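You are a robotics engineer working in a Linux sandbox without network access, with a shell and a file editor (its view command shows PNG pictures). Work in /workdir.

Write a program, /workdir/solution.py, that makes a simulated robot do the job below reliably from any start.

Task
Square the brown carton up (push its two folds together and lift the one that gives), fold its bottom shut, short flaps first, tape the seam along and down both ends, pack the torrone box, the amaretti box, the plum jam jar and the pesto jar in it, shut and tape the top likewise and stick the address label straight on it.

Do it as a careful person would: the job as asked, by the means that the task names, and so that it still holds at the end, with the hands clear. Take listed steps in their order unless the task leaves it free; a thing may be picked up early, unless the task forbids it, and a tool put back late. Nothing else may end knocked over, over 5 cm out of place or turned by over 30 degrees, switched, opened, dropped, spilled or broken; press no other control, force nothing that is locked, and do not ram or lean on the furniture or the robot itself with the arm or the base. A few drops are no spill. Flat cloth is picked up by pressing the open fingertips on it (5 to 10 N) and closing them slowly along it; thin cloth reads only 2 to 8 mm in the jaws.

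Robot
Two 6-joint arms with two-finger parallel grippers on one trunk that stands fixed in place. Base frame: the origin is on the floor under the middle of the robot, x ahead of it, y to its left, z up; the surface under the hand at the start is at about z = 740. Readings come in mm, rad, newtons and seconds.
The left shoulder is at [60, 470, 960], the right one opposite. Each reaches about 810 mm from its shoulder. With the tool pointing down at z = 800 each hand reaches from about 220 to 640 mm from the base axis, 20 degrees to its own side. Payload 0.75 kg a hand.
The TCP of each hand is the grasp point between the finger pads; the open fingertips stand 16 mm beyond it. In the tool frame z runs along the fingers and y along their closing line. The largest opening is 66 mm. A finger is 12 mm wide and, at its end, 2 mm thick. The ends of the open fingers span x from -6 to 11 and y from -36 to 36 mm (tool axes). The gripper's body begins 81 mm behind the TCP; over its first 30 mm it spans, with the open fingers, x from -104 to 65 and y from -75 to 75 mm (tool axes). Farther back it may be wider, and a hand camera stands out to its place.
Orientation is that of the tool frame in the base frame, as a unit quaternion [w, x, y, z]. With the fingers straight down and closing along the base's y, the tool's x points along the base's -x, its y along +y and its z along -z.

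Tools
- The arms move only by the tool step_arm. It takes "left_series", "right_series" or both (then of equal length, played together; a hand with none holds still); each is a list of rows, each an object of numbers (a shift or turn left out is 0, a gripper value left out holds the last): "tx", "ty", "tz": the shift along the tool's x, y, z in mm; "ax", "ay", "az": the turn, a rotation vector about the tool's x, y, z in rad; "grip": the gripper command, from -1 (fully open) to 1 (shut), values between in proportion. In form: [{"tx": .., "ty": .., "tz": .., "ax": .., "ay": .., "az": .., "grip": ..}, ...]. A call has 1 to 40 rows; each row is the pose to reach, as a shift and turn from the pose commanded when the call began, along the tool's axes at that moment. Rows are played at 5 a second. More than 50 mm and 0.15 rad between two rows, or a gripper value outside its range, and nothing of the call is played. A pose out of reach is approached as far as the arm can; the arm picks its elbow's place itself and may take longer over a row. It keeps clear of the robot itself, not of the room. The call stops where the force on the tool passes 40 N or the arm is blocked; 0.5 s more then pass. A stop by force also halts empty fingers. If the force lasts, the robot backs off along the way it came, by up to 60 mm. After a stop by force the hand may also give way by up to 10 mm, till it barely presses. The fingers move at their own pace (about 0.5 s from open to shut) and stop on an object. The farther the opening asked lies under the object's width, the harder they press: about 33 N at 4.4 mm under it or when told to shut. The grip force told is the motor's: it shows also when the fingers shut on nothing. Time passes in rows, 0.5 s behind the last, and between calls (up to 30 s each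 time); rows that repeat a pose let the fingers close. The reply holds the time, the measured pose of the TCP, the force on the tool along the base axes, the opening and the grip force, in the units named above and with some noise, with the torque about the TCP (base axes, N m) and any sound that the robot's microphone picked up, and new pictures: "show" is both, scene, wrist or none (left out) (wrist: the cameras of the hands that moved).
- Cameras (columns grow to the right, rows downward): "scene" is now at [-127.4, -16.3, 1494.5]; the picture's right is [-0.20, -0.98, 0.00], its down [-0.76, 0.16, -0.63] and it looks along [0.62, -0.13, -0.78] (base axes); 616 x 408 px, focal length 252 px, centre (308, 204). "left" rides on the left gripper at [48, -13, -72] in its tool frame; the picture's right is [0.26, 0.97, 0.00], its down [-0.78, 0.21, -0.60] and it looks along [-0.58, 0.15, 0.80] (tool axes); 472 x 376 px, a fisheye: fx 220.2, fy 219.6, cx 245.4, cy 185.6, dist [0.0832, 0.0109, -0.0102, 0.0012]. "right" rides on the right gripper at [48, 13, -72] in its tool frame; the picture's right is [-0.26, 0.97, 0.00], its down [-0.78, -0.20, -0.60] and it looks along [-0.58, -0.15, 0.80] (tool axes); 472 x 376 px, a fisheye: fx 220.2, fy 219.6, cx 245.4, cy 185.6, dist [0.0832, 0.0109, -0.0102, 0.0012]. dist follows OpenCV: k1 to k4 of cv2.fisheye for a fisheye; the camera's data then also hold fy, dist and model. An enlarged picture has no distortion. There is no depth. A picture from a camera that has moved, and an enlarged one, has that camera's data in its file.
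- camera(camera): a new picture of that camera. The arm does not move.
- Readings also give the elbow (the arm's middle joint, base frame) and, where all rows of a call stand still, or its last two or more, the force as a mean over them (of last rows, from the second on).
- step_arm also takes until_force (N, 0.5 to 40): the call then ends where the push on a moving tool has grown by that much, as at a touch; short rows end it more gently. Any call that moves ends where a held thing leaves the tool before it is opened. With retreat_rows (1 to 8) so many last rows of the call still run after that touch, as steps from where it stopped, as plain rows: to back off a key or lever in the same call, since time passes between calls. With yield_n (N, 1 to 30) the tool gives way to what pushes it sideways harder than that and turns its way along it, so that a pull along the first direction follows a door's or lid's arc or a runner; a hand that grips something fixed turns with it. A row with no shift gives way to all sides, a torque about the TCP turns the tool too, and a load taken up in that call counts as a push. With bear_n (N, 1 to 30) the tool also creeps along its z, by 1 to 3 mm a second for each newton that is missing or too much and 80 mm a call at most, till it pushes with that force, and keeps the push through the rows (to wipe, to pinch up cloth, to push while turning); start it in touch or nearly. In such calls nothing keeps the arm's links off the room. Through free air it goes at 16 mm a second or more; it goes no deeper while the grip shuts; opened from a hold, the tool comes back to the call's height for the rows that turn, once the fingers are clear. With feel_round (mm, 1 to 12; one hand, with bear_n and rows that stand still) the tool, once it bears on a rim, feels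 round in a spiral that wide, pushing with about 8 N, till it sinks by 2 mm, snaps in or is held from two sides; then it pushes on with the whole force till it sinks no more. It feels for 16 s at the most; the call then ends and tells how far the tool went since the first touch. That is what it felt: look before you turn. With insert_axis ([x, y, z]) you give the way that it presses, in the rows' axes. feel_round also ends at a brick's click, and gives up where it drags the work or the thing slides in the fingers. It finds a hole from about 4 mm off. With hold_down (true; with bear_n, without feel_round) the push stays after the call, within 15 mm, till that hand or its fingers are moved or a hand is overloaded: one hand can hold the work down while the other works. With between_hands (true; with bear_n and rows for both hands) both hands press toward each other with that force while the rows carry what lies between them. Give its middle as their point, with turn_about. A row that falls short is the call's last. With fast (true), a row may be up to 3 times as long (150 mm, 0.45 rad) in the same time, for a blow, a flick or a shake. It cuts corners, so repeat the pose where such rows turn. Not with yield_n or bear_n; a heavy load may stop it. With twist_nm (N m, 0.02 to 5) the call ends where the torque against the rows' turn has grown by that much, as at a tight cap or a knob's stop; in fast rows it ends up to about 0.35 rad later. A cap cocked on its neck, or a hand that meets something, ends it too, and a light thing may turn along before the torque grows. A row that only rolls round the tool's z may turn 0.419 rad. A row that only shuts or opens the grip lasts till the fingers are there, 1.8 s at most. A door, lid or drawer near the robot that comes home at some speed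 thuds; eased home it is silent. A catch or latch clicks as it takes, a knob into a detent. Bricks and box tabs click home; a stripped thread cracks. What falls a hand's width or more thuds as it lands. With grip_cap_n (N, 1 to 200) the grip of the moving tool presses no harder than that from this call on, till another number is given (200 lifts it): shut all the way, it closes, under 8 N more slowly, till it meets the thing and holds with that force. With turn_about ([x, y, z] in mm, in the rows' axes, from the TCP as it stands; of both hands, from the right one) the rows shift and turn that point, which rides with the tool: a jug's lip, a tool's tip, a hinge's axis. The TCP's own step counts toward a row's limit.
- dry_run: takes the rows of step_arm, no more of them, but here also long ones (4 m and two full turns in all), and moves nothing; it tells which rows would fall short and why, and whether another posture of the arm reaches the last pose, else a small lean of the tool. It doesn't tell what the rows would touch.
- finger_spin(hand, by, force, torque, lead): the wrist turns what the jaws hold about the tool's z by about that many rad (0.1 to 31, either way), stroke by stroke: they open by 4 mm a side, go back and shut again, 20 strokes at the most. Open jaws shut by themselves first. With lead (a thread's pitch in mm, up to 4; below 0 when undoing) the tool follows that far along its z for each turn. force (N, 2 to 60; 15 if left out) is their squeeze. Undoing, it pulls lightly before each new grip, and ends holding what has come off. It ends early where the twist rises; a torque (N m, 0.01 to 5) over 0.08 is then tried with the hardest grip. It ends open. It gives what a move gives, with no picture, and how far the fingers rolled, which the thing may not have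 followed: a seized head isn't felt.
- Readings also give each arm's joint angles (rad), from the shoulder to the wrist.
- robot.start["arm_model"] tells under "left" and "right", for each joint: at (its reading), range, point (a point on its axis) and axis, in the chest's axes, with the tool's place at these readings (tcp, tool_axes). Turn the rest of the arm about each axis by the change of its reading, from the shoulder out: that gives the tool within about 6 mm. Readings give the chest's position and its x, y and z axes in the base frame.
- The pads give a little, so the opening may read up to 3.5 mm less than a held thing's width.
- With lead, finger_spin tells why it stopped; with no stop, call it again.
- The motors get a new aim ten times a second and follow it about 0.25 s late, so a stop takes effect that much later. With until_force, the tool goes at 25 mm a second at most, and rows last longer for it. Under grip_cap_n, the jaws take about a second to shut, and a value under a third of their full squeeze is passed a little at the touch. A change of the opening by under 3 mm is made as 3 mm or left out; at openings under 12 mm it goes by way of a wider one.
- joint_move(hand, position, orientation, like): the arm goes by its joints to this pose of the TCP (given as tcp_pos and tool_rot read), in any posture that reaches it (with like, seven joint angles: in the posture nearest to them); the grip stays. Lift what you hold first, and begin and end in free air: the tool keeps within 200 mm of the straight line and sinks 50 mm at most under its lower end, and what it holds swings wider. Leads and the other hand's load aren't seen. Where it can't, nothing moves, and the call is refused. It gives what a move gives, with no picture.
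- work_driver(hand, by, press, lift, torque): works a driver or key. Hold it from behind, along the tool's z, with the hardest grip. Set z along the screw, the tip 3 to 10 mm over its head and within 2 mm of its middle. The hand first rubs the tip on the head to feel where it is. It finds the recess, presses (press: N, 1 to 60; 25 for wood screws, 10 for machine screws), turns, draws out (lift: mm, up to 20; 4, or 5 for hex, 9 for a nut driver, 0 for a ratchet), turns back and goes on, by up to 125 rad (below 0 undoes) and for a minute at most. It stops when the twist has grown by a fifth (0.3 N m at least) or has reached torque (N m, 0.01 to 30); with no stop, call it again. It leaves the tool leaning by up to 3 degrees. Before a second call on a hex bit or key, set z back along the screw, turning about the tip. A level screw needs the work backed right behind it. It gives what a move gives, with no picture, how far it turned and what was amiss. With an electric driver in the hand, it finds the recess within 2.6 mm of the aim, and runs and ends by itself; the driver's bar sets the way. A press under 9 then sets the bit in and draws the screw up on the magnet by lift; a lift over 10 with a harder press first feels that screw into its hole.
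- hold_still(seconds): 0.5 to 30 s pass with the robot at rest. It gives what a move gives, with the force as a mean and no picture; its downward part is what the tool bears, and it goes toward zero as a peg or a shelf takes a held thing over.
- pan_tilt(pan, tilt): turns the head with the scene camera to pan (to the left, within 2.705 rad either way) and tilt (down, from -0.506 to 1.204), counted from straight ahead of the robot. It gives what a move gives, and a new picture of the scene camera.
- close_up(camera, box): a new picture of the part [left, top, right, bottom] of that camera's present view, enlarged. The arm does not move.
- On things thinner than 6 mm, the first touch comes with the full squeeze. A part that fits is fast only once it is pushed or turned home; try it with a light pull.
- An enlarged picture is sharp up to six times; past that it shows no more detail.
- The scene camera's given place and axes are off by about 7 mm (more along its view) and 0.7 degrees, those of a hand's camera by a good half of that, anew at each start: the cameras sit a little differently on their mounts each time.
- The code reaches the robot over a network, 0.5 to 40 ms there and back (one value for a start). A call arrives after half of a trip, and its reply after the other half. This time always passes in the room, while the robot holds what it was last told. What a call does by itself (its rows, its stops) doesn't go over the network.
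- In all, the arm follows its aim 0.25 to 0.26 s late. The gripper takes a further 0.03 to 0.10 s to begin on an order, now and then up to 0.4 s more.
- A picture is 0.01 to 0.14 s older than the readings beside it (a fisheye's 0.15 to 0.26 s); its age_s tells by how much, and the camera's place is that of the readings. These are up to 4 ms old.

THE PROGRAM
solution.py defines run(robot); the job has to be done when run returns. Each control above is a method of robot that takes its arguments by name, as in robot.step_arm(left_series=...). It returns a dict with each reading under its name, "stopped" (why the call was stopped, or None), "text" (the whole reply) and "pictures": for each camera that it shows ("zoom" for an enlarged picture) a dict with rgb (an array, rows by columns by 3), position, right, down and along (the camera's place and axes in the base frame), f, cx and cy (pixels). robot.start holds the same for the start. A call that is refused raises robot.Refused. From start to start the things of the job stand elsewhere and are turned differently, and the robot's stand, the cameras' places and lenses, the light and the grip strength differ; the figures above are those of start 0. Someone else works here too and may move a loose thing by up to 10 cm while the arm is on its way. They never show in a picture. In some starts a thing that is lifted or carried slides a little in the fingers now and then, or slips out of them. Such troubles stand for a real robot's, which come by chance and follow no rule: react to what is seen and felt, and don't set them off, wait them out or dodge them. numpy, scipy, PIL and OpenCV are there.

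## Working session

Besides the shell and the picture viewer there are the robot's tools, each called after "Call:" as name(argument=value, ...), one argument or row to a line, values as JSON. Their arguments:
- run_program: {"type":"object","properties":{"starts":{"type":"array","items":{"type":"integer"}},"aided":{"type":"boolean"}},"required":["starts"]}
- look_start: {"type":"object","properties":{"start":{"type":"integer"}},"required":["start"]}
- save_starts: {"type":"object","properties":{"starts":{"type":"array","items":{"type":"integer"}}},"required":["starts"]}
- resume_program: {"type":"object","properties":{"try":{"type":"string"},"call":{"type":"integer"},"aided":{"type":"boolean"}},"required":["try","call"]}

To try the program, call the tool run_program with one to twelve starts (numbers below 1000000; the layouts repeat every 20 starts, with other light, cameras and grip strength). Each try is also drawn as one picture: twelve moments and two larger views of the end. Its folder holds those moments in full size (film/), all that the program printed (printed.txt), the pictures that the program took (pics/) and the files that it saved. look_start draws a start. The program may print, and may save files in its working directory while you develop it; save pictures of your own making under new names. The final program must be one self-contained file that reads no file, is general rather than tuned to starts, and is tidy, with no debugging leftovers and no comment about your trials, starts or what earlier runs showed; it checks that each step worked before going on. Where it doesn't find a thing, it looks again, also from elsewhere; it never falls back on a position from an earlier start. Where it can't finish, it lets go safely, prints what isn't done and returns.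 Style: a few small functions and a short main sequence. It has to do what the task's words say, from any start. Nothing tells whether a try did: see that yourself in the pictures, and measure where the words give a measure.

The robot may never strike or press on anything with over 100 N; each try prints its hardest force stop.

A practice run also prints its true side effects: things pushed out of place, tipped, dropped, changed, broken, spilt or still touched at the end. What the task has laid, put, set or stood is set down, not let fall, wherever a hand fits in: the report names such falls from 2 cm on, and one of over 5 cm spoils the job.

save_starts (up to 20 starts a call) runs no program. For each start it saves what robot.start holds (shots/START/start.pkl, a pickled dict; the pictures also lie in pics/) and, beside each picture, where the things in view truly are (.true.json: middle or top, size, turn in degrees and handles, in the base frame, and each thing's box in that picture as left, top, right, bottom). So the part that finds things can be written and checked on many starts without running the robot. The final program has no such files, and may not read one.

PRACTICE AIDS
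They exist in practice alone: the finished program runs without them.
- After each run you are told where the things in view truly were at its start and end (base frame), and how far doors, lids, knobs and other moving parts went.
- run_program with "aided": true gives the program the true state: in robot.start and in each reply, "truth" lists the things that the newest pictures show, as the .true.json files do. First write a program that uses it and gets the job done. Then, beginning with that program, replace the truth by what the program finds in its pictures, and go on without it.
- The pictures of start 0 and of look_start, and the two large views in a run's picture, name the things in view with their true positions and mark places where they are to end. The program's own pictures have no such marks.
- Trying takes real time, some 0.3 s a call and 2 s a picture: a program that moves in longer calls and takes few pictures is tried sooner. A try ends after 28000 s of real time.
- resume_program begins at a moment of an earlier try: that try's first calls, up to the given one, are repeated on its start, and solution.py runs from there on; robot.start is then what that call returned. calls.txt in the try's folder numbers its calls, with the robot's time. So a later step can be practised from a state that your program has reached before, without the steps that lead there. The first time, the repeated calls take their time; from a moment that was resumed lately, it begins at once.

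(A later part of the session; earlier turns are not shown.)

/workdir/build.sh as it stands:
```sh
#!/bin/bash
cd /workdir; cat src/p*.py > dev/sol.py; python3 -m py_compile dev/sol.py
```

```bash
cd /workdir; cat src/p7.py
```

```text
# ---------------------------------------------------------------------------------------------- making up the carton

def haul(rig, hand_at, goal):
    """Slides the carton to the goal with hands that press on it."""
    way = [blend(rig.carton.pose, goal, share) for share in span(0, 1, 0.25)]
    rig.play(rig.both(lambda side: [hand_at(place, side) for place in way]), speed=70, turn=20, touch=True)
    rig.carton.put(goal)


def near_enough(pose, goal, shift=12, turn=4):
    return distance(pose, goal) < shift and abs(wrapped(yaw_of(pose) - yaw_of(goal))) < turn


def at_fold(pose, side, y, z, lean=None):
    """A hand with the edges of its fingertips at this point of the lying carton, leaning away from it."""
    return pose @ at(-5, y, z) @ rx(lean or (-30 if side > 0 else 35)) @ SIDEWAYS @ at(-5 * side)


def on_flat(place, side, z=0.0):
    """A hand that presses on the flat carton near one of its folds."""
    return at(*apply(place, (0, 165 * side - 80, z + 7.5 - side))) @ rz(15) @ rx(-35 * side) @ rz(-90 * side) @ DOWN


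def slide_flat(rig):
    """Slides the flat carton to where there is room to open it."""
    carton, goal = rig.carton, rig.opening_place
    rig.grip(rig.arms, 0)
    for _ in range(4):
        rig.find(carton)
        if near_enough(carton.pose, goal):
            return
        rig.travel(rig.both(lambda side: [on_flat(carton.pose, side, 60), on_flat(carton.pose, side), on_flat(goal, side)]))
        if rig.find(carton) < 15:
            rig.reach(rig.both(lambda side: [on_flat(carton.pose, side, 16)]))
            rig.play(rig.both(lambda side: [on_flat(carton.pose, side)]), speed=30, touch=True)
            haul(rig, on_flat, goal)
            lag = at(*np.mean([(arm.aim - arm.pose)[:2, 3] for arm in rig.arms], 0))
            rig.play({arm: [lag @ arm.aim] for arm in rig.arms}, speed=50, touch=True)
            rig.play({arm: [at(z=5) @ arm.pose, at(y=70 * arm.side, z=60) @ arm.pose] for arm in rig.arms})
    raise Trouble('the flat carton does not slide into place')


def pop_open(rig):
    """Pushes the two folds together and lifts the right one till the walls stand upright."""
    carton, left, right = rig.carton, rig.left, rig.right

    def arc(angle, radius=156):
        return at_fold(pose, -1, -111 - radius * np.cos(np.radians(angle)), 3.5 + radius * np.sin(np.radians(angle)))

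    def beside(z):
        return rig.both(lambda side: [at_fold(pose, side, 124 if side > 0 else -285, z)])

    def gives(z):
        rig.reach({left: beside(8)[left], right: beside(16)[right]})
        rig.reach({right: beside(z)[right]}, speed=20)
        rig.play({left: [at_fold(carton.pose, 1, 110, 4)], right: [at_fold(pose, -1, -265, z)]}, speed=20, touch=True)
        rig.play({right: [at_fold(pose, -1, *point) for point in ((-261, 20), (-255, 35), (-245, 55), (-235, 75))]},
                 speed=25, touch=True)
        if apply(inv(pose) @ right.pose, (-5, 0, 0))[1] < -244:
            return True
        rig.play({left: beside(8)[left], right: beside(60)[right]})
        return False

    slide_flat(rig)
    pose = carton.pose
    rig.grip(rig.arms, 56)
    rig.travel({left: beside(70)[left] + beside(5)[left], right: beside(70)[right] + [arc(0), arc(90)]})
    check(rig.find(carton) < 15, 'the carton was moved')
    pose = carton.pose
    rig.reach(beside(25))
    rig.play(beside(1), speed=30, touch=True)
    pose = at(z=right.pose[2, 3] - beside(5.5)[right][0][2, 3]) @ pose
    carton.stance = 'lying'
    check(any(map(gives, (7, 9, 5.5, 11))), 'the right fold does not give')
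    rig.play({left: [at_fold(carton.pose, 1, 117, 5)], right: [arc(35)]}, speed=50, touch=True)
    rig.play({right: [arc(angle) for angle in span(45, 88, 9)]}, speed=50, touch=True)
    rig.wait(6)
    rig.play({right: [arc(angle) for angle in (78, 68, 58)] + [arc(45, 165), arc(30, 200)]}, speed=80)
    rig.play({left: [at_fold(pose, 1, 130, 15), at_fold(pose, 1, 190, 90)], right: [arc(28, 215), arc(35, 260)]})


def astride_corner(pose, angle, press):
    """A hand with one finger on the right wall, which stands at this angle, and the other pressing on the top."""
    lean, tilt = min(45, 90 - angle / 2), np.radians(angle)
    z = 7 + WIDTH * np.sin(tilt) - 36 * np.sin(np.radians(lean))
    y = -LENGTH / 2 - CARD / np.sin(tilt) - (z - CARD) / np.tan(tilt)
    return pose @ at(0, y, z - press) @ rx(lean) @ DOWN @ at(y=18)


def overbend(rig):
    """Bends the walls well past upright, so that they spring back no farther than that."""
    carton, left, right = rig.carton, rig.left, rig.right

    def stop(y, z):
        return at_fold(carton.pose, 1, y, z, -39)

    def sweep_over(first, last):
        return [astride_corner(carton.pose, angle, np.interp(angle, (75, 95, 115, 140), (-3, 12, 11, 4)))
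                for angle in span(first, last, 8)]

    def beside(gap):
        return astride_corner(carton.pose, carton.x[3], -3) @ at(z=-gap) @ at(y=-4)

    rig.grip([left], 56)
    rig.grip([right], 36)
    rig.travel({left: [stop(180, 80), stop(117, 5)], right: [beside(90), *sweep_over(carton.x[3], 140)]})
    check(rig.find(carton) < 15, 'the carton was moved')
    rig.reach({left: [stop(126, 12)], right: [beside(35)]})
    rig.play({left: [stop(115, 4)], right: [beside(0)]}, speed=40, touch=True)
    rig.play({right: sweep_over(carton.x[3], 99)}, speed=50, touch=True)
    rig.wait(8)
    rig.play({left: [stop(140, 18), stop(300, 170)]})
    rig.play({right: sweep_over(105, 140)}, speed=40, touch=True)
    rig.wait(6)
    rig.play({right: [astride_corner(carton.pose, angle, press) for angle, press in ((125, 0), (110, -6), (95, -45))]},
             speed=50)
    rig.play({right: [at(y=-170) @ right.pose]})


def square_up(rig):
    carton = rig.carton
    rig.find(carton)
    if carton.x[3] < 12:
        carton.stance, carton.x[3] = 'flat', 2
        pop_open(rig)
        rig.find(carton)
    check(carton.x[3] > 12, 'the carton stays flat')
    if carton.x[3] < 68:
        overbend(rig)
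        rig.find(carton)
    check(carton.x[3] > 68, 'the walls fall back')


def clasp(axis, side, gap):
    """A level hand that presses on an end wall of the carton."""
    return axis @ axes((1, 0, 0), (0, 0, side), (0, -side, 0), (0, side * gap, 0))


def rolling(start, goal, angle, side):
    """The way of a hand that helps to lift the carton by its axis, roll it away from the robot and set it down."""
    up, over = (at(z=TABLE + 195 - axis[2, 3]) @ axis for axis in (start, goal))
    carry = [start, *(up @ ry(turn) for turn in span(0, angle, 45)), over @ ry(angle), goal @ ry(angle)]
    return ([at(z=70) @ clasp(start, side, 175), clasp(start, side, 145)], [clasp(axis, side, 107) for axis in carry],
            [clasp(carry[-1], side, 145), at(z=70) @ clasp(carry[-1], side, 175)])


def roll_over(rig, start_of, goal, angle, width):
    rig.grip(rig.arms, width)
    rig.travel(rig.both(lambda side: sum(rolling(start_of(), goal, angle, side), [])))
    check(rig.find(rig.carton) < 15, 'the carton was moved')
    ways = rig.both(lambda side: rolling(start_of(), goal, angle, side))
    rig.reach({arm: way[0] for arm, way in ways.items()})
    rig.play({arm: way[1][:1] for arm, way in ways.items()}, speed=40, touch=True)
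    check(distance(rig.left.pose, rig.right.pose) > 225, 'the hands do not hold the carton')
    rig.play({arm: way[1][1:] for arm, way in ways.items()}, speed=90, touch=True)
    rig.play({arm: way[2] for arm, way in ways.items()}, speed=90)


def stand_on_head(rig):
    """Stands the opened carton on its top flaps."""
    carton, place = rig.carton, rig.packing_place
    roll_over(rig, lambda: carton.pose @ at(y=-80 * np.cos(np.radians(carton.x[3])), z=110), place @ at(27, 0, 134), 90, 66)
    carton.stance, carton.x[3] = 'inverted', 89
    carton.put(place)
    rig.find(carton)


def turning_goal(rig):
    return rig.packing_place @ at(z=82)


def turn_upright(rig):
    carton = rig.carton
    shift_carton(rig, rig.packing_place)
    roll_over(rig, lambda: carton.pose @ at(z=110), turning_goal(rig), 180, 32)
    carton.stance, carton.x[3:] = 'upright', (90, 0, 0, 0, 0)
    carton.put(rig.packing_place)
    rig.find(carton)


def shift_carton(rig, goal):
    """Slides the standing carton to another place, with open hands astride two opposite upright edges."""
    carton = rig.carton

    def astride(place, side, gap=-2, z=0):
        edge = apply(rz(carton.x[3]), (0, -WIDTH / 2 - CARD, 0)) + (0, LENGTH / 2 + CARD, 0)
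        return place @ at(*side * edge) @ rz(-45) @ at(0, side * (gap - 29.5), 95 + z) @ rx(-47 * side) @ rz(-90 * side) @ DOWN

    for _ in range(4):
        rig.find(carton)
        if near_enough(carton.pose, goal, 14, 5):
            return
        rig.grip(rig.arms, 66)
        rig.travel(rig.both(lambda side: [astride(carton.pose, side, 50, 60), astride(carton.pose, side), astride(goal, side)]))
        if rig.find(carton) < 15:
            rig.reach(rig.both(lambda side: [astride(carton.pose, side, 25)]))
            rig.play(rig.both(lambda side: [astride(carton.pose, side)]), speed=40, touch=True)
            haul(rig, astride, goal)
            rig.play(rig.both(lambda side: [astride(goal, side, 25), astride(goal, side, 50, 60)]), speed=90)
    raise Trouble('the carton does not slide into place')


def at_flap(carton, wall, angle, radius, off, turn):
    """A hand turned so, its tip this far off the outside of a flap; beside the edge of one that stands outward."""
    _, height, frame = carton.walls(carton.x)[wall]
    edge = frame @ at(z=height) @ rx(-angle) @ at(z=FLAP) @ rx(min(angle, 0) if off > 0 else 0)
    return at(*apply(edge, (0, -off, radius - FLAP))) @ rz(carton.x[2]) @ turn @ DOWN


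def astride_short(carton, side, angle, off):
    """An open hand astride an end wall, with its inner finger on the short flap."""
    lean = np.interp(angle, (0, 90, 135, 160), (32, 25, 22, 12))
    return at_flap(carton, LEFT if side > 0 else RIGHT, angle, 46, off, rx(-side * lean)) @ at(y=side * 34)


def at_short(carton, side, angle, off):
    return at_flap(carton, LEFT if side > 0 else RIGHT, angle, 60, off, rx(-side * 12))


def at_long(carton, side, angle, off):
    """The left hand works the near flap and the right hand the far one, so that their pushes cancel."""
    if side > 0:
        return at_flap(carton, NEAR, angle, 62, off, ry(-19) @ rx(-np.interp(angle, (-20, 50), (12, 35))))
    return at_flap(carton, FAR, angle, 62, off, ry(4) @ rx(40))


def bend(rig, hand_at, walls, end, off, rest):
    """Bends two opposite flaps together to the angle end, and keeps them there till their creases have set."""
    carton, way = rig.carton, np.sign(off)

    def paths(side):
        begin = way * min(way * carton.x[4:][walls]) - way * 5
        first, last = hand_at(carton, side, begin, off + way * 14), hand_at(carton, side, rest - way * 25, off + way * 10)
        return ([at(y=side * 70, z=65) @ first, at(y=side * 20, z=35) @ first, first],
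                [hand_at(carton, side, angle, off) for angle in span(begin, end, 15)],
                [hand_at(carton, side, angle, off + way * 3) for angle in span(end, rest - way * 25, 15)[1:]]
                + [at(z=45) @ last, at(y=side * 130, z=80) @ last])

    rig.travel(rig.both(lambda side: sum(paths(side), [])))
    check(rig.find(carton) < 15, 'the carton was moved')
    ways = rig.both(paths)
    rig.reach({arm: way[0] for arm, way in ways.items()})
    rig.play({arm: way[1] for arm, way in ways.items()}, speed=60, touch=True)
    rig.wait(13)
    rig.play({arm: way[2] for arm, way in ways.items()}, speed=100)
    carton.x[4:][walls] = rest
    rig.find(carton)


def fold_short_flaps(rig):
    rig.grip(rig.arms, 66)
    bend(rig, astride_short, [LEFT, RIGHT], 166, 2.75, 94)
    check(min(rig.carton.x[4:][[LEFT, RIGHT]]) > 80, 'the short flaps spring back')


def fold_long_flaps(rig):
    rig.grip(rig.arms, 0)
    bend(rig, at_long, [NEAR, FAR], 102, 5, 52)
    check(min(rig.carton.x[4:][[NEAR, FAR]]) > 38, 'the long flaps spring back')


def spread_flaps(rig):
    """Bends the top flaps outward, so that a hand can reach into the carton."""
    rig.grip(rig.arms, 0)
    bend(rig, at_long, [NEAR, FAR], -112, -5, -58)
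    bend(rig, at_short, [LEFT, RIGHT], -112, -4, -58)
    check(max(rig.carton.x[4:]) < -40, 'the top flaps do not stay open')
```

```bash
cd /workdir; cat src/p8.py; cat src/p6.py; cat solution.py
```

```text
# ------------------------------------------------------------------------------------------------ goods and tools

HOVER = at(z=75)


def surface_points(parts, step=22):
    return np.concatenate([apply(pose, grid(*(span(-size, size, step) for size in half))) for pose, half, _ in parts])


def work_points(rig):
    """Points that the carton and the hands will pass before the goods are packed."""
    flats = [blend(rig.carton.pose, rig.opening_place, share) for share in span(0, 1, 0.34)]
    room = [block(flat, (-140, 140), (-278, 118), (10, 10)) for flat in flats]
    room.append(block(rig.packing_place, (-155, 155), (-200, 190), (20, 20)))
    hands = []
    for side in (-1, 1):
        hands += [on_flat(flat, side) for flat in flats]
        hands += [at_fold(rig.opening_place, side, 135 if side > 0 else -300, 5)]
        hands += [clasp(axis, side, gap) for gap in (107, 150)
                  for axis in (rig.opening_place @ at(z=110), turning_goal(rig) @ ry(180))]
    return np.concatenate([surface_points(room), *(apply(hand, hand_points(60)) for hand in hands)])


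def carrying(rig, thing, grasp, goal):
    """The way of the hand that takes the thing to the goal, as low as the other things allow."""
    start = thing.pose
    own = apply(inv(start), surface_points(thing.solid(thing.x), 28))
    for height in (2, 12) if thing is rig.gun else (14, 50, 78, 95):
        way = [at(z=height) @ blend(start, goal, share) for share in span(0, 1, 0.1)]
        if gaps(np.concatenate([apply(pose, own) for pose in way]), rig.solids(thing)).min() > 8:
            break
    return [HOVER @ start @ grasp, start @ grasp, way[0] @ grasp, way[-1] @ grasp, at(z=-1.5) @ goal @ grasp,
            HOVER @ goal @ grasp]


def roomiest(rig, arm, paths, *spared):
    """The first path along which the arm has enough room, or else the one with the most; and that room."""
    best = -np.inf, None
    for path in paths:
        best = max(best, (rig.room({arm: path}, *spared), path), key=lambda option: option[0])
        if best[0] > 14:
            break
    return best


def take(rig, arm, thing, path):
    """Takes hold of the thing at the second pose of the path, looking again on the way down from the first."""
    before = thing.pose
    rig.grip([arm], thing.opening)
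    rig.travel({arm: path})
    for height, slack in ((35, 12), (0, 6.5)):
        check(rig.look_near(thing, thing.x, arm) and near_enough(thing.pose, before, 15, 10),
              f'the {thing.name} was moved')
        grasp = thing.pose @ inv(before) @ path[1]
        rig.reach({arm: [at(z=height) @ grasp]}, slack, speed=70)
    rig.grip([arm], 0, thing.squeeze)
    check(abs(arm.width + 1 - thing.thickness) < 4.5, f'the {thing.name} is not in the fingers')
    arm.held, arm.load = thing, apply(inv(arm.pose), surface_points(thing.solid(thing.x), 40))
    return grasp


def release(rig, arm, width):
    arm.held, arm.load, arm.mass = None, np.zeros((0, 3)), 0.0
    rig.grip([arm], width)


def carry(rig, arm, thing, path):
    """Takes the thing up and sets it down again at the last pose but one."""
    grasp = take(rig, arm, thing, path)
    arm.mass = 0 if thing is rig.gun else thing.mass
    rig.play({arm: [at(z=path[2][2, 3] - path[1][2, 3]) @ grasp]}, speed=90)
    rig.reach({arm: path[3:-2]}, speed=130)
    check(arm.width > thing.thickness - 6, f'the {thing.name} slipped out')
    rig.reach({arm: [at(z=min(8, path[-3][2, 3] - path[-2][2, 3])) @ path[-2]]}, speed=90)
    rig.play({arm: [path[-2]]}, speed=25, touch=True)
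    check(arm.width > thing.thickness - 6, f'the {thing.name} slipped out')
    release(rig, arm, min(66, thing.thickness + 10))
    rig.play({arm: [path[-1]]}, speed=110)


def move_to(rig, arm, thing, goals):
    """Moves the thing to the first of the goals that the hand can take it to."""
    for goal in goals:
        room, path = roomiest(rig, arm, (carrying(rig, thing, grasp, goal) for grasp in thing.grasps(False)), thing)
        if room > -5:
            carry(rig, arm, thing, path)
            thing.put(goal)
            check(rig.look_near(thing, thing.x, arm), f'the {thing.name} is not where it was set down')
            return
    raise Trouble(f'the {thing.name} cannot be moved out of the way')


def grasping_room(rig, arm, thing, pose):
    return roomiest(rig, arm, ([HOVER @ pose @ grasp, pose @ grasp] for grasp in thing.grasps(False)), thing)[0]


def draw_out(rig, arm, thing):
    """Where there is no room for the fingers beside a thing, slides it clear with the fingertips on its top."""
    def clear(goal):
        parts = thing.solid(np.r_[goal[:2, 3], thing.x[2]])
        return gaps(surface_points(parts), rig.solids(thing)).min() > 6 and grasping_room(rig, arm, thing, goal) > 14

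    def path(turn):
        tips = at(z=thing.size[2]) @ rz(turn) @ DOWN
        start, end = thing.pose @ tips, goal @ tips
        return [HOVER @ start, at(z=10) @ start, at(z=-6) @ start, at(z=-6) @ end, HOVER @ end]

    if grasping_room(rig, arm, thing, thing.pose) > 4:
        return
    goals = (thing.pose @ rz(turn) @ at(y=shift) @ rz(-turn) for shift in (35, 50, 70) for turn in (0, 180, 45, 135, -45, -135))
    goal = next(filter(clear, goals), None)
    check(goal is not None, f'there is no room for the fingers beside the {thing.name}')
    rig.grip([arm], 0.3 * thing.size[0])
    way = roomiest(rig, arm, map(path, (90, -90)), thing)[1]
    rig.travel({arm: way})
    rig.reach({arm: way[1:2]})
    rig.play({arm: way[2:4]}, speed=30, touch=True)
    rig.play({arm: way[4:]})
    thing.put(goal)
    check(rig.look_near(thing, thing.x, arm), f'the {thing.name} did not slide along')


def waits_well(rig, arm, thing, x, busy, margin):
    """Whether the thing would be on the table there, out of the way and easy to take up."""
    parts, (near, right, left) = thing.solid(x), rig.edges
    points = corners(parts)
    return (points[:, 0].min() > near - 20 + margin and right + margin < points[:, 1].min()
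            and points[:, 1].max() < left - 1.5 * margin and gaps(busy, parts).min() > margin
            and gaps(surface_points(parts), rig.solids(thing)).min() > 2 * margin
            and any(rig.room({arm: [at(z=175) @ spot(*x) @ grasp, spot(*x) @ grasp]}, thing) > margin
                    for grasp in thing.grasps(True)))


def set_aside(rig, thing):
    """Moves a thing out of the way of the work, if it lies there."""
    arm, busy = rig.right if thing is rig.gun else rig.left, work_points(rig)
    rig.find(thing)
    if waits_well(rig, arm, thing, thing.x, busy, 6):
        return
    if thing is rig.gun:
        places = sorted(grid(span(430, 550, 30), span(-860, -520, 20), (0, 15)), key=lambda x: norm(x - thing.x))
    else:
        draw_out(rig, arm, thing)
        places = sorted(grid(span(250, 580, 15), span(190, 460, 15), [0] if isinstance(thing, Jar) else (0, 90)),
                        key=lambda x: -x[1] - 0.3 * x[0])
    move_to(rig, arm, thing, (spot(*x) for x in places if waits_well(rig, arm, thing, x, busy, 14)))


def make_room(rig):
    for thing in (rig.gun, *sorted(rig.goods, key=lambda thing: (isinstance(thing, Jar), thing.x[0]))):
        set_aside(rig, thing)


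def pack(rig, thing, place):
    """Sets the thing down at a place in the carton; the fingers close along the seam."""
    arm, carton = rig.left, rig.carton

    def path(grasp, turn):
        hand = at(z=grasp[2, 3]) @ rz(turn) @ DOWN
        start, entry, goal = thing.pose @ grasp, carton.pose @ at(y=90, z=172) @ hand, carton.pose @ place @ hand
        return [HOVER @ start, start, at(z=172) @ start, entry, at(z=118) @ goal, at(z=-1.5) @ goal, at(z=118) @ goal]

    rig.find(thing)
    rig.find(carton)
    room, way = roomiest(rig, arm, (path(*choice) for choice in product(thing.grasps(True), (0, 180))), thing, carton)
    check(room > -8, f'the hand cannot take the {thing.name} into the carton')
    carry(rig, arm, thing, way)
    thing.x = None
    rig.play({arm: [way[3], at(y=140) @ way[3]]})


def push_along(rig, start, end):
    """Pushes a packed box toward the left end with the shut fingers."""
    arm, way = rig.left, [rig.carton.pose @ at(y=y, z=z) @ DOWN for y, z in ((start, 175), (start, 29), (end, 29))]
    rig.grip([arm], 0)
    rig.travel({arm: way})
    rig.reach({arm: way[:2]}, speed=120)
    rig.play({arm: way[2:]}, speed=40, touch=True)
    rig.play({arm: [at(y=-10) @ way[2], way[0], at(y=150) @ way[0]]})


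# ----------------------------------------------------------------------------------------------------- the survey

ARM_ERRORS = vec(1.2, 0.6, 0.6, 4, 2.5, 1.5, 5, 5, 4, 0.5, 0.5, 3, 3, 6, 0.3, 0.3, 0.3)
HEAD_ERRORS = vec(4, 4, 14, 0.5, 0.5, 0.5)


def viewpoints(rig, arm, target, count):
    """Postures, as unlike as possible, in which the hand's camera looks at the target."""
    options = []
    low, high = (-70, -70, -180, 0, -180, 270), (70, 70, 180, 55, 180, 470)
    for x, y, side, slant, roll, back in np.random.default_rng(0).uniform(low, high, (900, 6)):
        pose = at(*target + (x, y, 0)) @ rz(side) @ ry(slant) @ DOWN @ rz(roll) @ at(z=-back) @ ry(17) @ at(-45, 0, 88)
        if len(options) < 5 * count and pose[2, 3] > 900 and pose[0, 3] > 230:
            options += [q for q in arm.postures(pose) if q[4] > 0.3 and abs(q[3]) < 1.8 and arm.slack(q) > 0.3
                        and rig.clearance(arm, [q], rig.obstacles()) > 50]
    chosen = [arm.q]
    for _ in range(count):
        chosen.append(max(options, key=lambda q: norm((q - chosen) * (3, 2, 2, 1.5, 1.5, 0.7), axis=1).min()))
    return sorted(chosen[1:], key=lambda q: q[5])


def gather_views(rig):
    """Pictures of the flat carton: both halves from the head, and many from each hand, with its arm and joints."""
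    points = corners(rig.carton.solid(rig.carton.x))
    along = apply(inv(rig.carton.pose), points)[:, 1]
    views = [(None, None, rig.zoom(points[half], 40)) for half in (along > -125, along < -35)]
    for arm in rig.arms:
        for q in viewpoints(rig, arm, points.mean(0), 12):
            rig.travel_to(arm, q)
            rig.wait(0.5)
            views.append((arm, arm.q, rig.hand_view(arm)))
        rig.rest(arm)
    return views


def calibrate(rig, views):
    """Fits the errors of both arms and of all cameras, so that the views agree on where the carton lies."""
    carton = rig.carton

    def unpack(x):
        errors = {None: x[3:9], rig.left: x[9:26], rig.right: x[26:]}
        fixes = [arm.camera_fix(q, errors[arm]) if arm else rig.head_fix(errors[None]) for arm, q, _ in views]
        return carton.solid(np.r_[x[:3], carton.x[3:]]), [fix @ view[2].told for fix, view in zip(fixes, views)]

    def misses(x):
        parts, poses = unpack(x)
        return 2 * np.concatenate([plane_misses(pose, parts, *planes) for pose, planes in zip(poses, found)])

    x = prior = np.r_[carton.x[:3], np.zeros(40)]
    for reach in (32, 20, 10, 5, 3):
        parts, poses = unpack(x)
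        for (_, _, picture), pose in zip(views, poses):
            picture.pose = pose
        found = [edge_planes(view[2], parts, reach, carton.style._replace(inner_reach=0)) for view in views]
        x = robust_solve(misses, x, prior, np.r_[30, 30, 5, HEAD_ERRORS, ARM_ERRORS, ARM_ERRORS], reach / 2)
    carton.x[:3], rig.head_errors, rig.left.errors, rig.right.errors = np.split(x, (3, 9, 26))
    agreeing = [np.sum(np.abs(plane_misses(pose, parts, *planes)) < 2) > 40 for pose, planes in zip(poses, found)]
    check(np.mean(agreeing) > 0.9, 'the views of the flat carton do not agree')


def table_edges(rig):
    """x of the table's near edge, as far as the trunk lets it be seen, and y of its right and left edges."""
    picture, xs, ys = rig.overview(), span(180, 330, 3), span(-1100, 700, 4)
    near = xs[np.argmax(is_table(picture.from_above(xs, span(-650, 340, 6))).mean(1) > 0.3)]
    seen = ys[is_table(picture.from_above(span(290, 620, 6), ys)).mean(0) > 0.3]
    return near if near > 238 else 195, seen[0], seen[-1]


def tell_jars_apart(rig):
    """The plum jam has a golden lid, the pesto a silver one; the rim shows it even where the top glares."""
    def rim_warmth(x):
        rim = apply(spot(*x), [apply(rz(turn), (22, 0, 54)) for turn in span(0, 350, 10)])
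        return np.nanmean(warmth(rig.zoom(rim, 50).colours(rim[None])))

    plum, pesto = rig.goods[2:]
    pesto.x, plum.x = sorted((plum.x, pesto.x), key=rim_warmth)


def choose_places(rig):
    """Where to open, pack and tape the carton: on the table, near the robot and within reach of both arms."""
    x = np.clip(rig.edges[0] + 95, 325, 355)
    rig.opening_place = spot(x + 5, min(-170, rig.label.x[1] - 280))
    rig.packing_place = spot(x, 30 - 0.6 * (360 - x))
    rig.taping_place = spot(np.clip(rig.edges[0] + 120, 335, 380), -198, 27)


def survey(rig):
    rig.rest()
    rig.turn_head(*HEAD)
    rig.find(rig.carton)
    rig.find(rig.leaflet)
    calibrate(rig, gather_views(rig))
    check(rig.find(rig.carton) < 5, 'the carton was moved while it was measured')
    for thing in (rig.leaflet, rig.gun, rig.label, *rig.goods):
        rig.find(thing)
    tell_jars_apart(rig)
    rig.edges, rig.gun_home = table_edges(rig), rig.gun.pose
    choose_places(rig)


import sys; sys.path.insert(0,'/workdir/dev')
from harness import *
from sol import *
def run(robot):
    rig=begin(robot,('075','a')); carton,left,right=rig.carton,rig.left,rig.right; lid=lid_of(carton); e=118.5
    def go(*P,look=True,speed=30):
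        rig.play({right:[rolled(lid,*p)@inv(rig.gun.in_hand) for p in P]},speed=speed,turn=20,touch=True); look and gunlook(rig,lid,str(P[-1]))
    go((-e+3,-52,-70)); go((-e+3,-4,-70)); go((-e-16,-2,-68),(-e-12,22,-45),(-e+11,26,-15))
    measure_gun(rig); mark(rig,'b')
    go((-e+11,3,-12)); go((-15,3,0))
    rig.play({left: [holding_flaps(lid, 35)]}); gunlook(rig,lid,'left off')
    rig.grip([left], 0)
    rig.reach({left: [holding_side(lid, 25)]})
    rig.play({left: [holding_side(lid, -18)]}, speed=50, touch=True); mark(rig,'c')
    go((e-8,3,15)); go((e-4,24,25),(e+18,20,50),(e+22,-6,66)); measure_gun(rig); mark(rig,'d')
    go((e-3,-6,66)); go((e-3,-52,66)); mark(rig,'e'); go((e+2,-52,40)); go((e+45,-45,40),(e+45,50,30),speed=90)
    rig.play({left: [holding_side(lid, 25), at(40, 120, 90) @ holding_side(lid, 25)]}); go((e-20,80,10),(-e-60,80,-20),speed=120); mark(rig,'f'); rig.hand_view(left); rig.hand_view(right)
```

```bash
cd /workdir; cat src/p2.py; cat src/p4.py; cat kin.sh
```

```text
# ---------------------------------------------------------------------------------------------------------- arms

JOINTS = [0, 1, 3, 4, 5, 6]
TIP = at(3, 0, 16)
DOWN = ry(180)
SIDEWAYS = rz(90) @ DOWN
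SAG = vec(0, -1.88, -2, -13, -10, 0) / 1000
FRICTION = vec(4.3, 4.2, 2, 3, 3, 7.3) / 1000
LOAD_FRICTION = vec(0, 0.85, 1.3, 0, 0, 0) / 1000
TABLE_TOP = block(at(), (150, 900), (-1100, 700), (600, TABLE))
TRUNK = block(at(), (-300, 172), (-800, 800), (600, 838))
Plan = namedtuple('Plan', 'tcps aim command heading')


@cache
def hand_points(width):
    """Points on the outside of the hand at this opening, from the fingertips."""
    fingers = [(x, side * (width / 2 + y), -back) for back in span(0, 86, 9) for side in (-1, 1)
               for x in (-5 - min(0.35 * back, 25), 5 + min(0.004 * back ** 2, 20))
               for y in (0.096 * back, 2 + min(0.42 * back, 25))]
    rail = grid((-21, 15), span(-76, 76, 19), (-116, -88))
    cameras = np.r_[grid((37, 57), (-23, 23), (-106, -86)), grid((-115, -89, -63), (-22, 0, 22), (-159, -135, -111))]
    return np.r_[fingers, rail, cameras, grid((-33, 27), (-28, 28), span(-236, -116, 24))]


def rows_from(origin, poses):
    moves = (difference(at(), inv(origin) @ pose) for pose in poses)
    return [dict(zip(('tx', 'ty', 'tz', 'ax', 'ay', 'az'), np.r_[shift, np.radians(turn)].tolist()))
            for shift, turn in moves]


class Arm:
    """Kinematics of one arm, with its calibration and with the give of its soft joints."""

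    def __init__(self, name, start):
        model, chest = start['arm_model'][name], vec(*start['chest position'])
        self.name, self.side = name, 1 if name == 'left' else -1
        self.zero, self.range = vec(*model['at'])[JOINTS], vec(*model['range'])[JOINTS]
        self.points, self.axes = vec(*model['point'])[JOINTS] + chest, unit(vec(*model['axis'])[JOINTS])
        self.tip = axes(*model['tool_axes'], chest + model['tcp']) @ TIP
        self.errors = np.zeros(17)
        self.held, self.load, self.mass = None, np.zeros((0, 3)), 0.0
        self.read(start)
        self.command = self.q + self.lead(self.q, 0)
        self.note_free()

    def read(self, reply):
        self.q = vec(*reply[self.name + '_joint angles'])[JOINTS]
        self.width = reply[self.name + '_gripper_width']

    def chain(self, q):
        """Pose of the hand by the plain model, and a point and the direction of each joint's axis."""
        pose, points, directions = np.eye(4), [], []
        for point, axis, angle in zip(self.points, self.axes, q - self.zero):
            points.append(pose[:3, :3] @ point + pose[:3, 3])
            directions.append(pose[:3, :3] @ axis)
            joint = np.eye(4)
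            joint[:3, :3] = cv2.Rodrigues(axis * angle)[0]
            joint[:3, 3] = point - joint[:3, :3] @ point
            pose = pose @ joint
        return pose @ self.tip, vec(*points), vec(*directions)

    def mount(self, errors):
        return at(*self.points[0] + errors[6:9]) @ turned(*errors[9:11]) @ at(*-self.points[0])

    def true_pose(self, q, errors):
        """errors: six joint offsets, shift and tilt of the arm's mount, shift and turn of its camera."""
        return self.mount(errors) @ self.chain(q + np.radians(errors[:6]))[0]

    def camera_fix(self, q, errors):
        """What takes the told place of the hand's camera to its true place."""
        lens = at(45, 0, -88)
        return self.true_pose(q, errors) @ lens @ at(*errors[11:14]) @ turned(*errors[14:]) @ inv(
            self.chain(q)[0] @ lens)

    @property
    def pose(self):
        return self.true_pose(self.q, self.errors)

    def joints_for(self, pose, q):
        """Joint angles near q that give this pose, whatever their limits; None where it is out of reach."""
        goal, offsets = inv(self.mount(self.errors)) @ pose, np.radians(self.errors[:6])
        q = q + offsets
        for _ in range(40):
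            now, points, directions = self.chain(q)
            shift, turn = difference(now, goal)
            miss = np.r_[shift, 200 * np.radians(turn)]
            if norm(miss) < 0.05:
                break
            slopes = np.c_[np.cross(directions, now[:3, 3] - points), 200 * directions]
            step = np.linalg.solve(slopes @ slopes.T + 25 * np.eye(6), slopes @ miss)
            q = q + step * min(1, 0.4 / np.abs(step).max())
        return q - offsets if norm(miss) < 1.5 else None

    def slack(self, q):
        return np.minimum(q - self.range[:, 0], self.range[:, 1] - q).min(-1)

    def follow(self, poses, q):
        """Joint angles along the poses from q on; None where the arm cannot follow."""
        track = []
        for pose in poses:
            q = self.joints_for(pose, q)
            if q is None or self.slack(q) < 0.02:
                return None
            track.append(q)
        return vec(*track)

    def postures(self, pose):
        """The joint angles that give this pose: with the wrist bent one way or the other."""
        x, y, z = apply(pose, (0, 0, -216)) - self.points[1]
        for roll, bend in product((0, 1.5, -1.5), (1.2, -1.2)) if norm((x, y, z)) < 610 else ():
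            q = self.joints_for(pose, vec(np.arctan2(y, x) * self.axes[0, 2], 0.2, 1.7, roll, bend, 0))
            if q is not None and self.slack(q * (1, 1, 1, 0, 0, 0)) > 0.02:
                flipped = q * (1, 1, 1, 1, -1, 1) + (0, 0, 0, np.pi, 0, np.pi)
                return [q for q in wrapped(vec(q, flipped), 2 * np.pi) if self.slack(q) > 0.02]
        return []

    def track(self, path):
        """Joint angles along the path, in the posture that follows it most easily; None where none does."""
        def effort(track):
            strain = 30 * max(0, 0.25 - self.slack(track).min()) + 20 * max(0, 0.3 - np.abs(track[:, 4]).min())
            return strain + np.abs(track[0] - self.q).sum() / 2

        poses = subdivide([[path[0], *path]], 40, 12)[0]
        tracks = [self.follow(poses, q) for q in self.postures(path[0])]
        return min((track for track in tracks if track is not None), key=effort, default=None)

    def lead(self, q, heading):
        """How far the command must lead the joints against gravity, and against friction when heading either way."""
        pose, points, directions = self.chain(q)
        torque = np.zeros(6)
        for centre, count, mass in ((points[2], 2, 1.2), (points[4], 4, 1.0), (apply(pose, (-18, 0, -126)), 6, 0.8),
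                                    (apply(pose, self.load.sum(0) / max(len(self.load), 1)), 6, self.mass)):
            torque[:count] -= mass * 9.81e-3 * np.cross(directions[:count], centre - points[:count])[:, 2]
        return SAG * torque + heading * (FRICTION + LOAD_FRICTION * np.abs(torque))

    def plan(self, poses):
        """The commands for the TCP that lead the hand through the poses, from its present command on."""
        q = self.q if self.aim is None else self.joints_for(self.aim, self.q)
        track = None if q is None else self.follow(poses, q)
        check(track is not None, f'the {self.name} arm cannot follow its path')
        heading, commands = self.heading, [self.command]
        for before, after in pairwise([q, *track]):
            heading = np.clip(heading + (after - before) / 0.002, -1, 1)
            commands.append(after + self.lead(after, heading))
        return Plan([self.tcp(command) for command in commands], poses[-1], commands[-1], heading)

    def tcp(self, q):
        return self.chain(q)[0] @ inv(TIP)

    def note_free(self):
        """The hand touches nothing, so its command lies within the joints' friction of where it is."""
        low, high = self.lead(self.q, -1), self.lead(self.q, 1)
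        lead = np.clip(self.command - self.q, low, high)
        self.command, self.heading, self.aim = self.q + lead, (2 * lead - low - high) / (high - low), None

    def body(self, q):
        """Points on the arm, and the thickness round each."""
        joints = self.chain(q)[1]
        links = np.r_[np.linspace(joints[1], joints[2], 8)[4:], np.linspace(joints[2], joints[4], 8)]
        hand = apply(self.true_pose(q, self.errors), np.r_[hand_points(round(self.width)), self.load])
        return np.r_[links, hand], np.r_[np.full(len(links), 34), np.zeros(len(hand))]

    def parts(self):
        """The arm as it stands, in boxes."""
        _, joints, (_, across, *_) = self.chain(self.q)
        pose, w = self.pose, self.width / 2
        links = [block(axes(across, np.cross(unit(b - a), across), unit(b - a), a), (-32, 32), (-32, 32),
                       (-25, norm(b - a) + 25)) for a, b in (joints[[1, 2]], joints[[2, 4]])]
        fingers = [block(pose, x, side * vec(w, w + y), z) for side in (-1, 1) for x, y, z in (
            ((-13, 8), 12, (-22, 0)), ((-22, 15), 22, (-48, -22)), ((-30, 25), 28, (-88, -48)))]
        return [*links, *fingers, block(pose, (-21, 15), (-76, 76), (-116, -88)),
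                block(pose, (-115, 27), (-24, 24), (-160, -111)), block(pose, (-35, 30), (-35, 35), (-240, -116))]


# -------------------------------------------------------------------------------------------------------- things

LENGTH, WIDTH, CARD, FLAP = 230.0, 160.0, 3.5, 81.5
LONG_WALL, SHORT_WALL = 55.6, 52.0
NEAR, RIGHT, FAR, LEFT = range(4)
HUB, HANDLE = at(-104.5, 59.5), at(-182, 33.5, -6)
LABEL_HEIGHT = 75.0


class Thing:
    """Something on the table. Its state x begins with its place and its yaw.

    solid gives the room that it takes up, visible the parts to look for, screens those that may hide them.
    """
    spread = vec(30, 30, 15)
    enough = 0.4
    x = None

    def first_guess(self):
        return np.zeros(3)

    @property
    def pose(self):
        return spot(*self.x[:3])

    def put(self, pose):
        self.x = np.r_[pose[:2, 3], yaw_of(pose), self.x[3:]]

    def variants(self, x):
        return [x[3:]]

    def visible(self, x):
        return self.solid(x)

    def screens(self, x):
        return []

    def likely(self, picture, places):
        return np.full(len(places), True)


class Box(Thing):
    style = Style(off_table, is_table)
    turns = span(-90, 80, 10)
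    region = (205, 700), (-220, 560)
    squeeze, opening, mass = 10, 66, 0.1
    grasp_height, grasp_turns = 19, (0, 180)

    def __init__(self, name, colour, size):
        self.name, self.colour, self.size = name, colour, vec(*size)

    def solid(self, x):
        length, width, height = self.size
        return [block(spot(*x[:3]), (-length / 2, length / 2), (-width / 2, width / 2), (0, height))]

    @property
    def thickness(self):
        return self.size[1]

    def grasps(self, for_work):
        return [at(z=self.grasp_height) @ rz(turn) @ ry(lean) @ DOWN
                for lean in ([0] if for_work else [0, 25, -25]) for turn in self.grasp_turns]

    def top_colours(self, picture, places):
        points = np.c_[places, np.full(len(places), TABLE + self.size[2])]
        return picture.colours(points[:, None] + grid((-12, 0, 12), (-12, 0, 12), [0]))

    def likely(self, picture, places):
        return self.colour(self.top_colours(picture, places)).mean(1) > 0.3


class Jar(Box):
    spread, turns = vec(30, 30, 1e-3), [0]
    squeeze, thickness, mass = 15, 50, 0.15
    grasp_height, grasp_turns = 41, span(0, 330, 30)

    def solid(self, x):
        return [disc(spot(*x[:3]), 27, (0, 60))]

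    def visible(self, x):
        return [disc(spot(*x[:3]), 23.5, (4, 60))]


class Label(Thing):
    """The label on its feeder; its x axis runs along it, away from the end that stands over the feeder's edge."""
    name, style = 'label', Style(is_white)
    turns = span(-50, 50, 10)
    region = (400, 720), (-100, 350)

    def solid(self, x):
        return [block(spot(*x[:3]), (-33, 87), (-62, 62), (0, LABEL_HEIGHT))] + self.visible(x)

    def visible(self, x):
        return [block(spot(*x[:3]), (-57, 57), (-38, 38), (LABEL_HEIGHT, LABEL_HEIGHT + 0.2))]


class Leaflet(Thing):
    """The sheet that leans at the back of the table; its place is the middle of its foot."""
    name, style = 'leaflet', Style(is_lid, is_table, 10)
    turns = span(-15, 15, 5)
    region = (480, 840), (-480, 120)
    enough = 0.15

    def solid(self, x):
        return [block(spot(*x[:3]) @ ry(27), (0, 100), (-210, 210), (0, 297))]

    def visible(self, x):
        return [block(spot(*x[:3]) @ ry(27), (0, 2), (-210, 210), (0, 120))]


class Gun(Thing):
    """Its place is that of its hub. Its own frame lies in the roller, x from the handle to the roller, z to the hub."""
    name, style = 'tape gun', Style(is_red, None, 5, 20)
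    turns = span(-50, 70, 6)
    region = (320, 700), (-820, -200)
    squeeze, opening, thickness, mass = 200, 45, 22, 0.3

    def frame(self, x):
        return spot(*x[:3]) @ at(z=29) @ inv(HUB)

    def grasps(self, for_work):
        return [at(z=29) @ inv(HUB) @ HANDLE @ turn for turn in ([rx(180)] if for_work else [DOWN, rx(180)])]

    def solid(self, x):
        return self.dull_parts(self.frame(x)) + self.red_parts(self.frame(x))

    def visible(self, x):
        return self.red_parts(self.frame(x))

    def screens(self, x):
        return self.dull_parts(self.frame(x))

    @staticmethod
    def red_parts(frame):
        return [disc(frame @ HUB, 37, (24, 24.5)), block(frame, (-295, -166), (23, 44), (-18, 18))]

    @staticmethod
    def dull_parts(frame):
        return [disc(frame @ HUB, 54.5, (-25, 23.5)), disc(frame, 12, (-25, 25)),
                block(frame, (-170, 0), (-5, 45), (-29, -25))]


class Carton(Thing):
    """x goes on with the angle of its walls and those of its four upper flaps, counted inward from straight up.

    Lying, its place is the middle of the wall underneath; standing, it is its own middle, with y along the seam.
    """
    name, style = 'carton', Style(is_card, is_table, 8, 4)
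    turns = span(-48, 48, 6)
    region = (260, 560), (-380, 80)
    enough = 0.45
    stance = 'flat'

    def first_guess(self):
        return vec(0, 0, 0, 2, 0, 0, 0, 0)

    @property
    def spread(self):
        walls, flaps = {'flat': (1e-3, 1e-3), 'lying': (5, 1e-3), 'inverted': (3, 3), 'upright': (1e-3, 3)}[self.stance]
        return vec(30, 30, 15, walls, *[flaps] * 4)

    def variants(self, x):
        return [np.r_[angle, x[4:]] for angle in span(6, 86, 10)] if self.stance == 'lying' else [x[3:]]

    def middle(self, x):
        if self.stance in ('flat', 'lying'):
            return spot(*x[:3]) @ at(z=CARD) @ rx(-x[3]) @ at(y=-WIDTH / 2) @ rx(x[3]) @ ry(-90)
        return spot(*x[:3]) @ at(z=LONG_WALL + (FLAP if self.stance == 'inverted' else CARD / 2))

    def walls(self, x):
        """For each wall its half length and height, and its frame: x along it, y inward, z up."""
        side = apply(rz(x[3]), (0, -WIDTH / 2, 0))
        corners = [vec(0, end * LENGTH / 2, 0) + way * side for end, way in ((1, -1), (-1, -1), (-1, 1), (1, 1))]
        return [(norm(b - a) / 2, height, self.middle(x) @ at(*(a + b) / 2) @ rz(np.degrees(
            np.arctan2(*(b - a)[1::-1]))) @ at(y=-CARD / 2))
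            for (a, b), height in zip(pairwise(corners + corners[:1]), [LONG_WALL, SHORT_WALL] * 2)]

    def solid(self, x):
        parts, card = [], (-CARD / 2, CARD / 2)
        for (length, height, frame), angle in zip(self.walls(x), x[4:]):
            below = 90 if self.stance == 'upright' else 0
            parts += [block(frame, (-length - 1.5, length + 1.5), card, (-height, height))]
            parts += [block(hinge, (1.5 - length, length - 1.5), card, (0, FLAP)) for hinge in (
                frame @ at(z=height) @ rx(-angle), frame @ ry(180) @ at(z=height) @ rx(-below))]
        return parts


#!/bin/bash
cd /workdir; ./build.sh; cd dev; (python3 kin.py 1 2 3 6 9 > /tmp/s1 2>&1 & python3 kin.py 11 12 16 18 19 > /tmp/s2 2>&1; wait); cat /tmp/s1 /tmp/s2 | cut -c1-400
```

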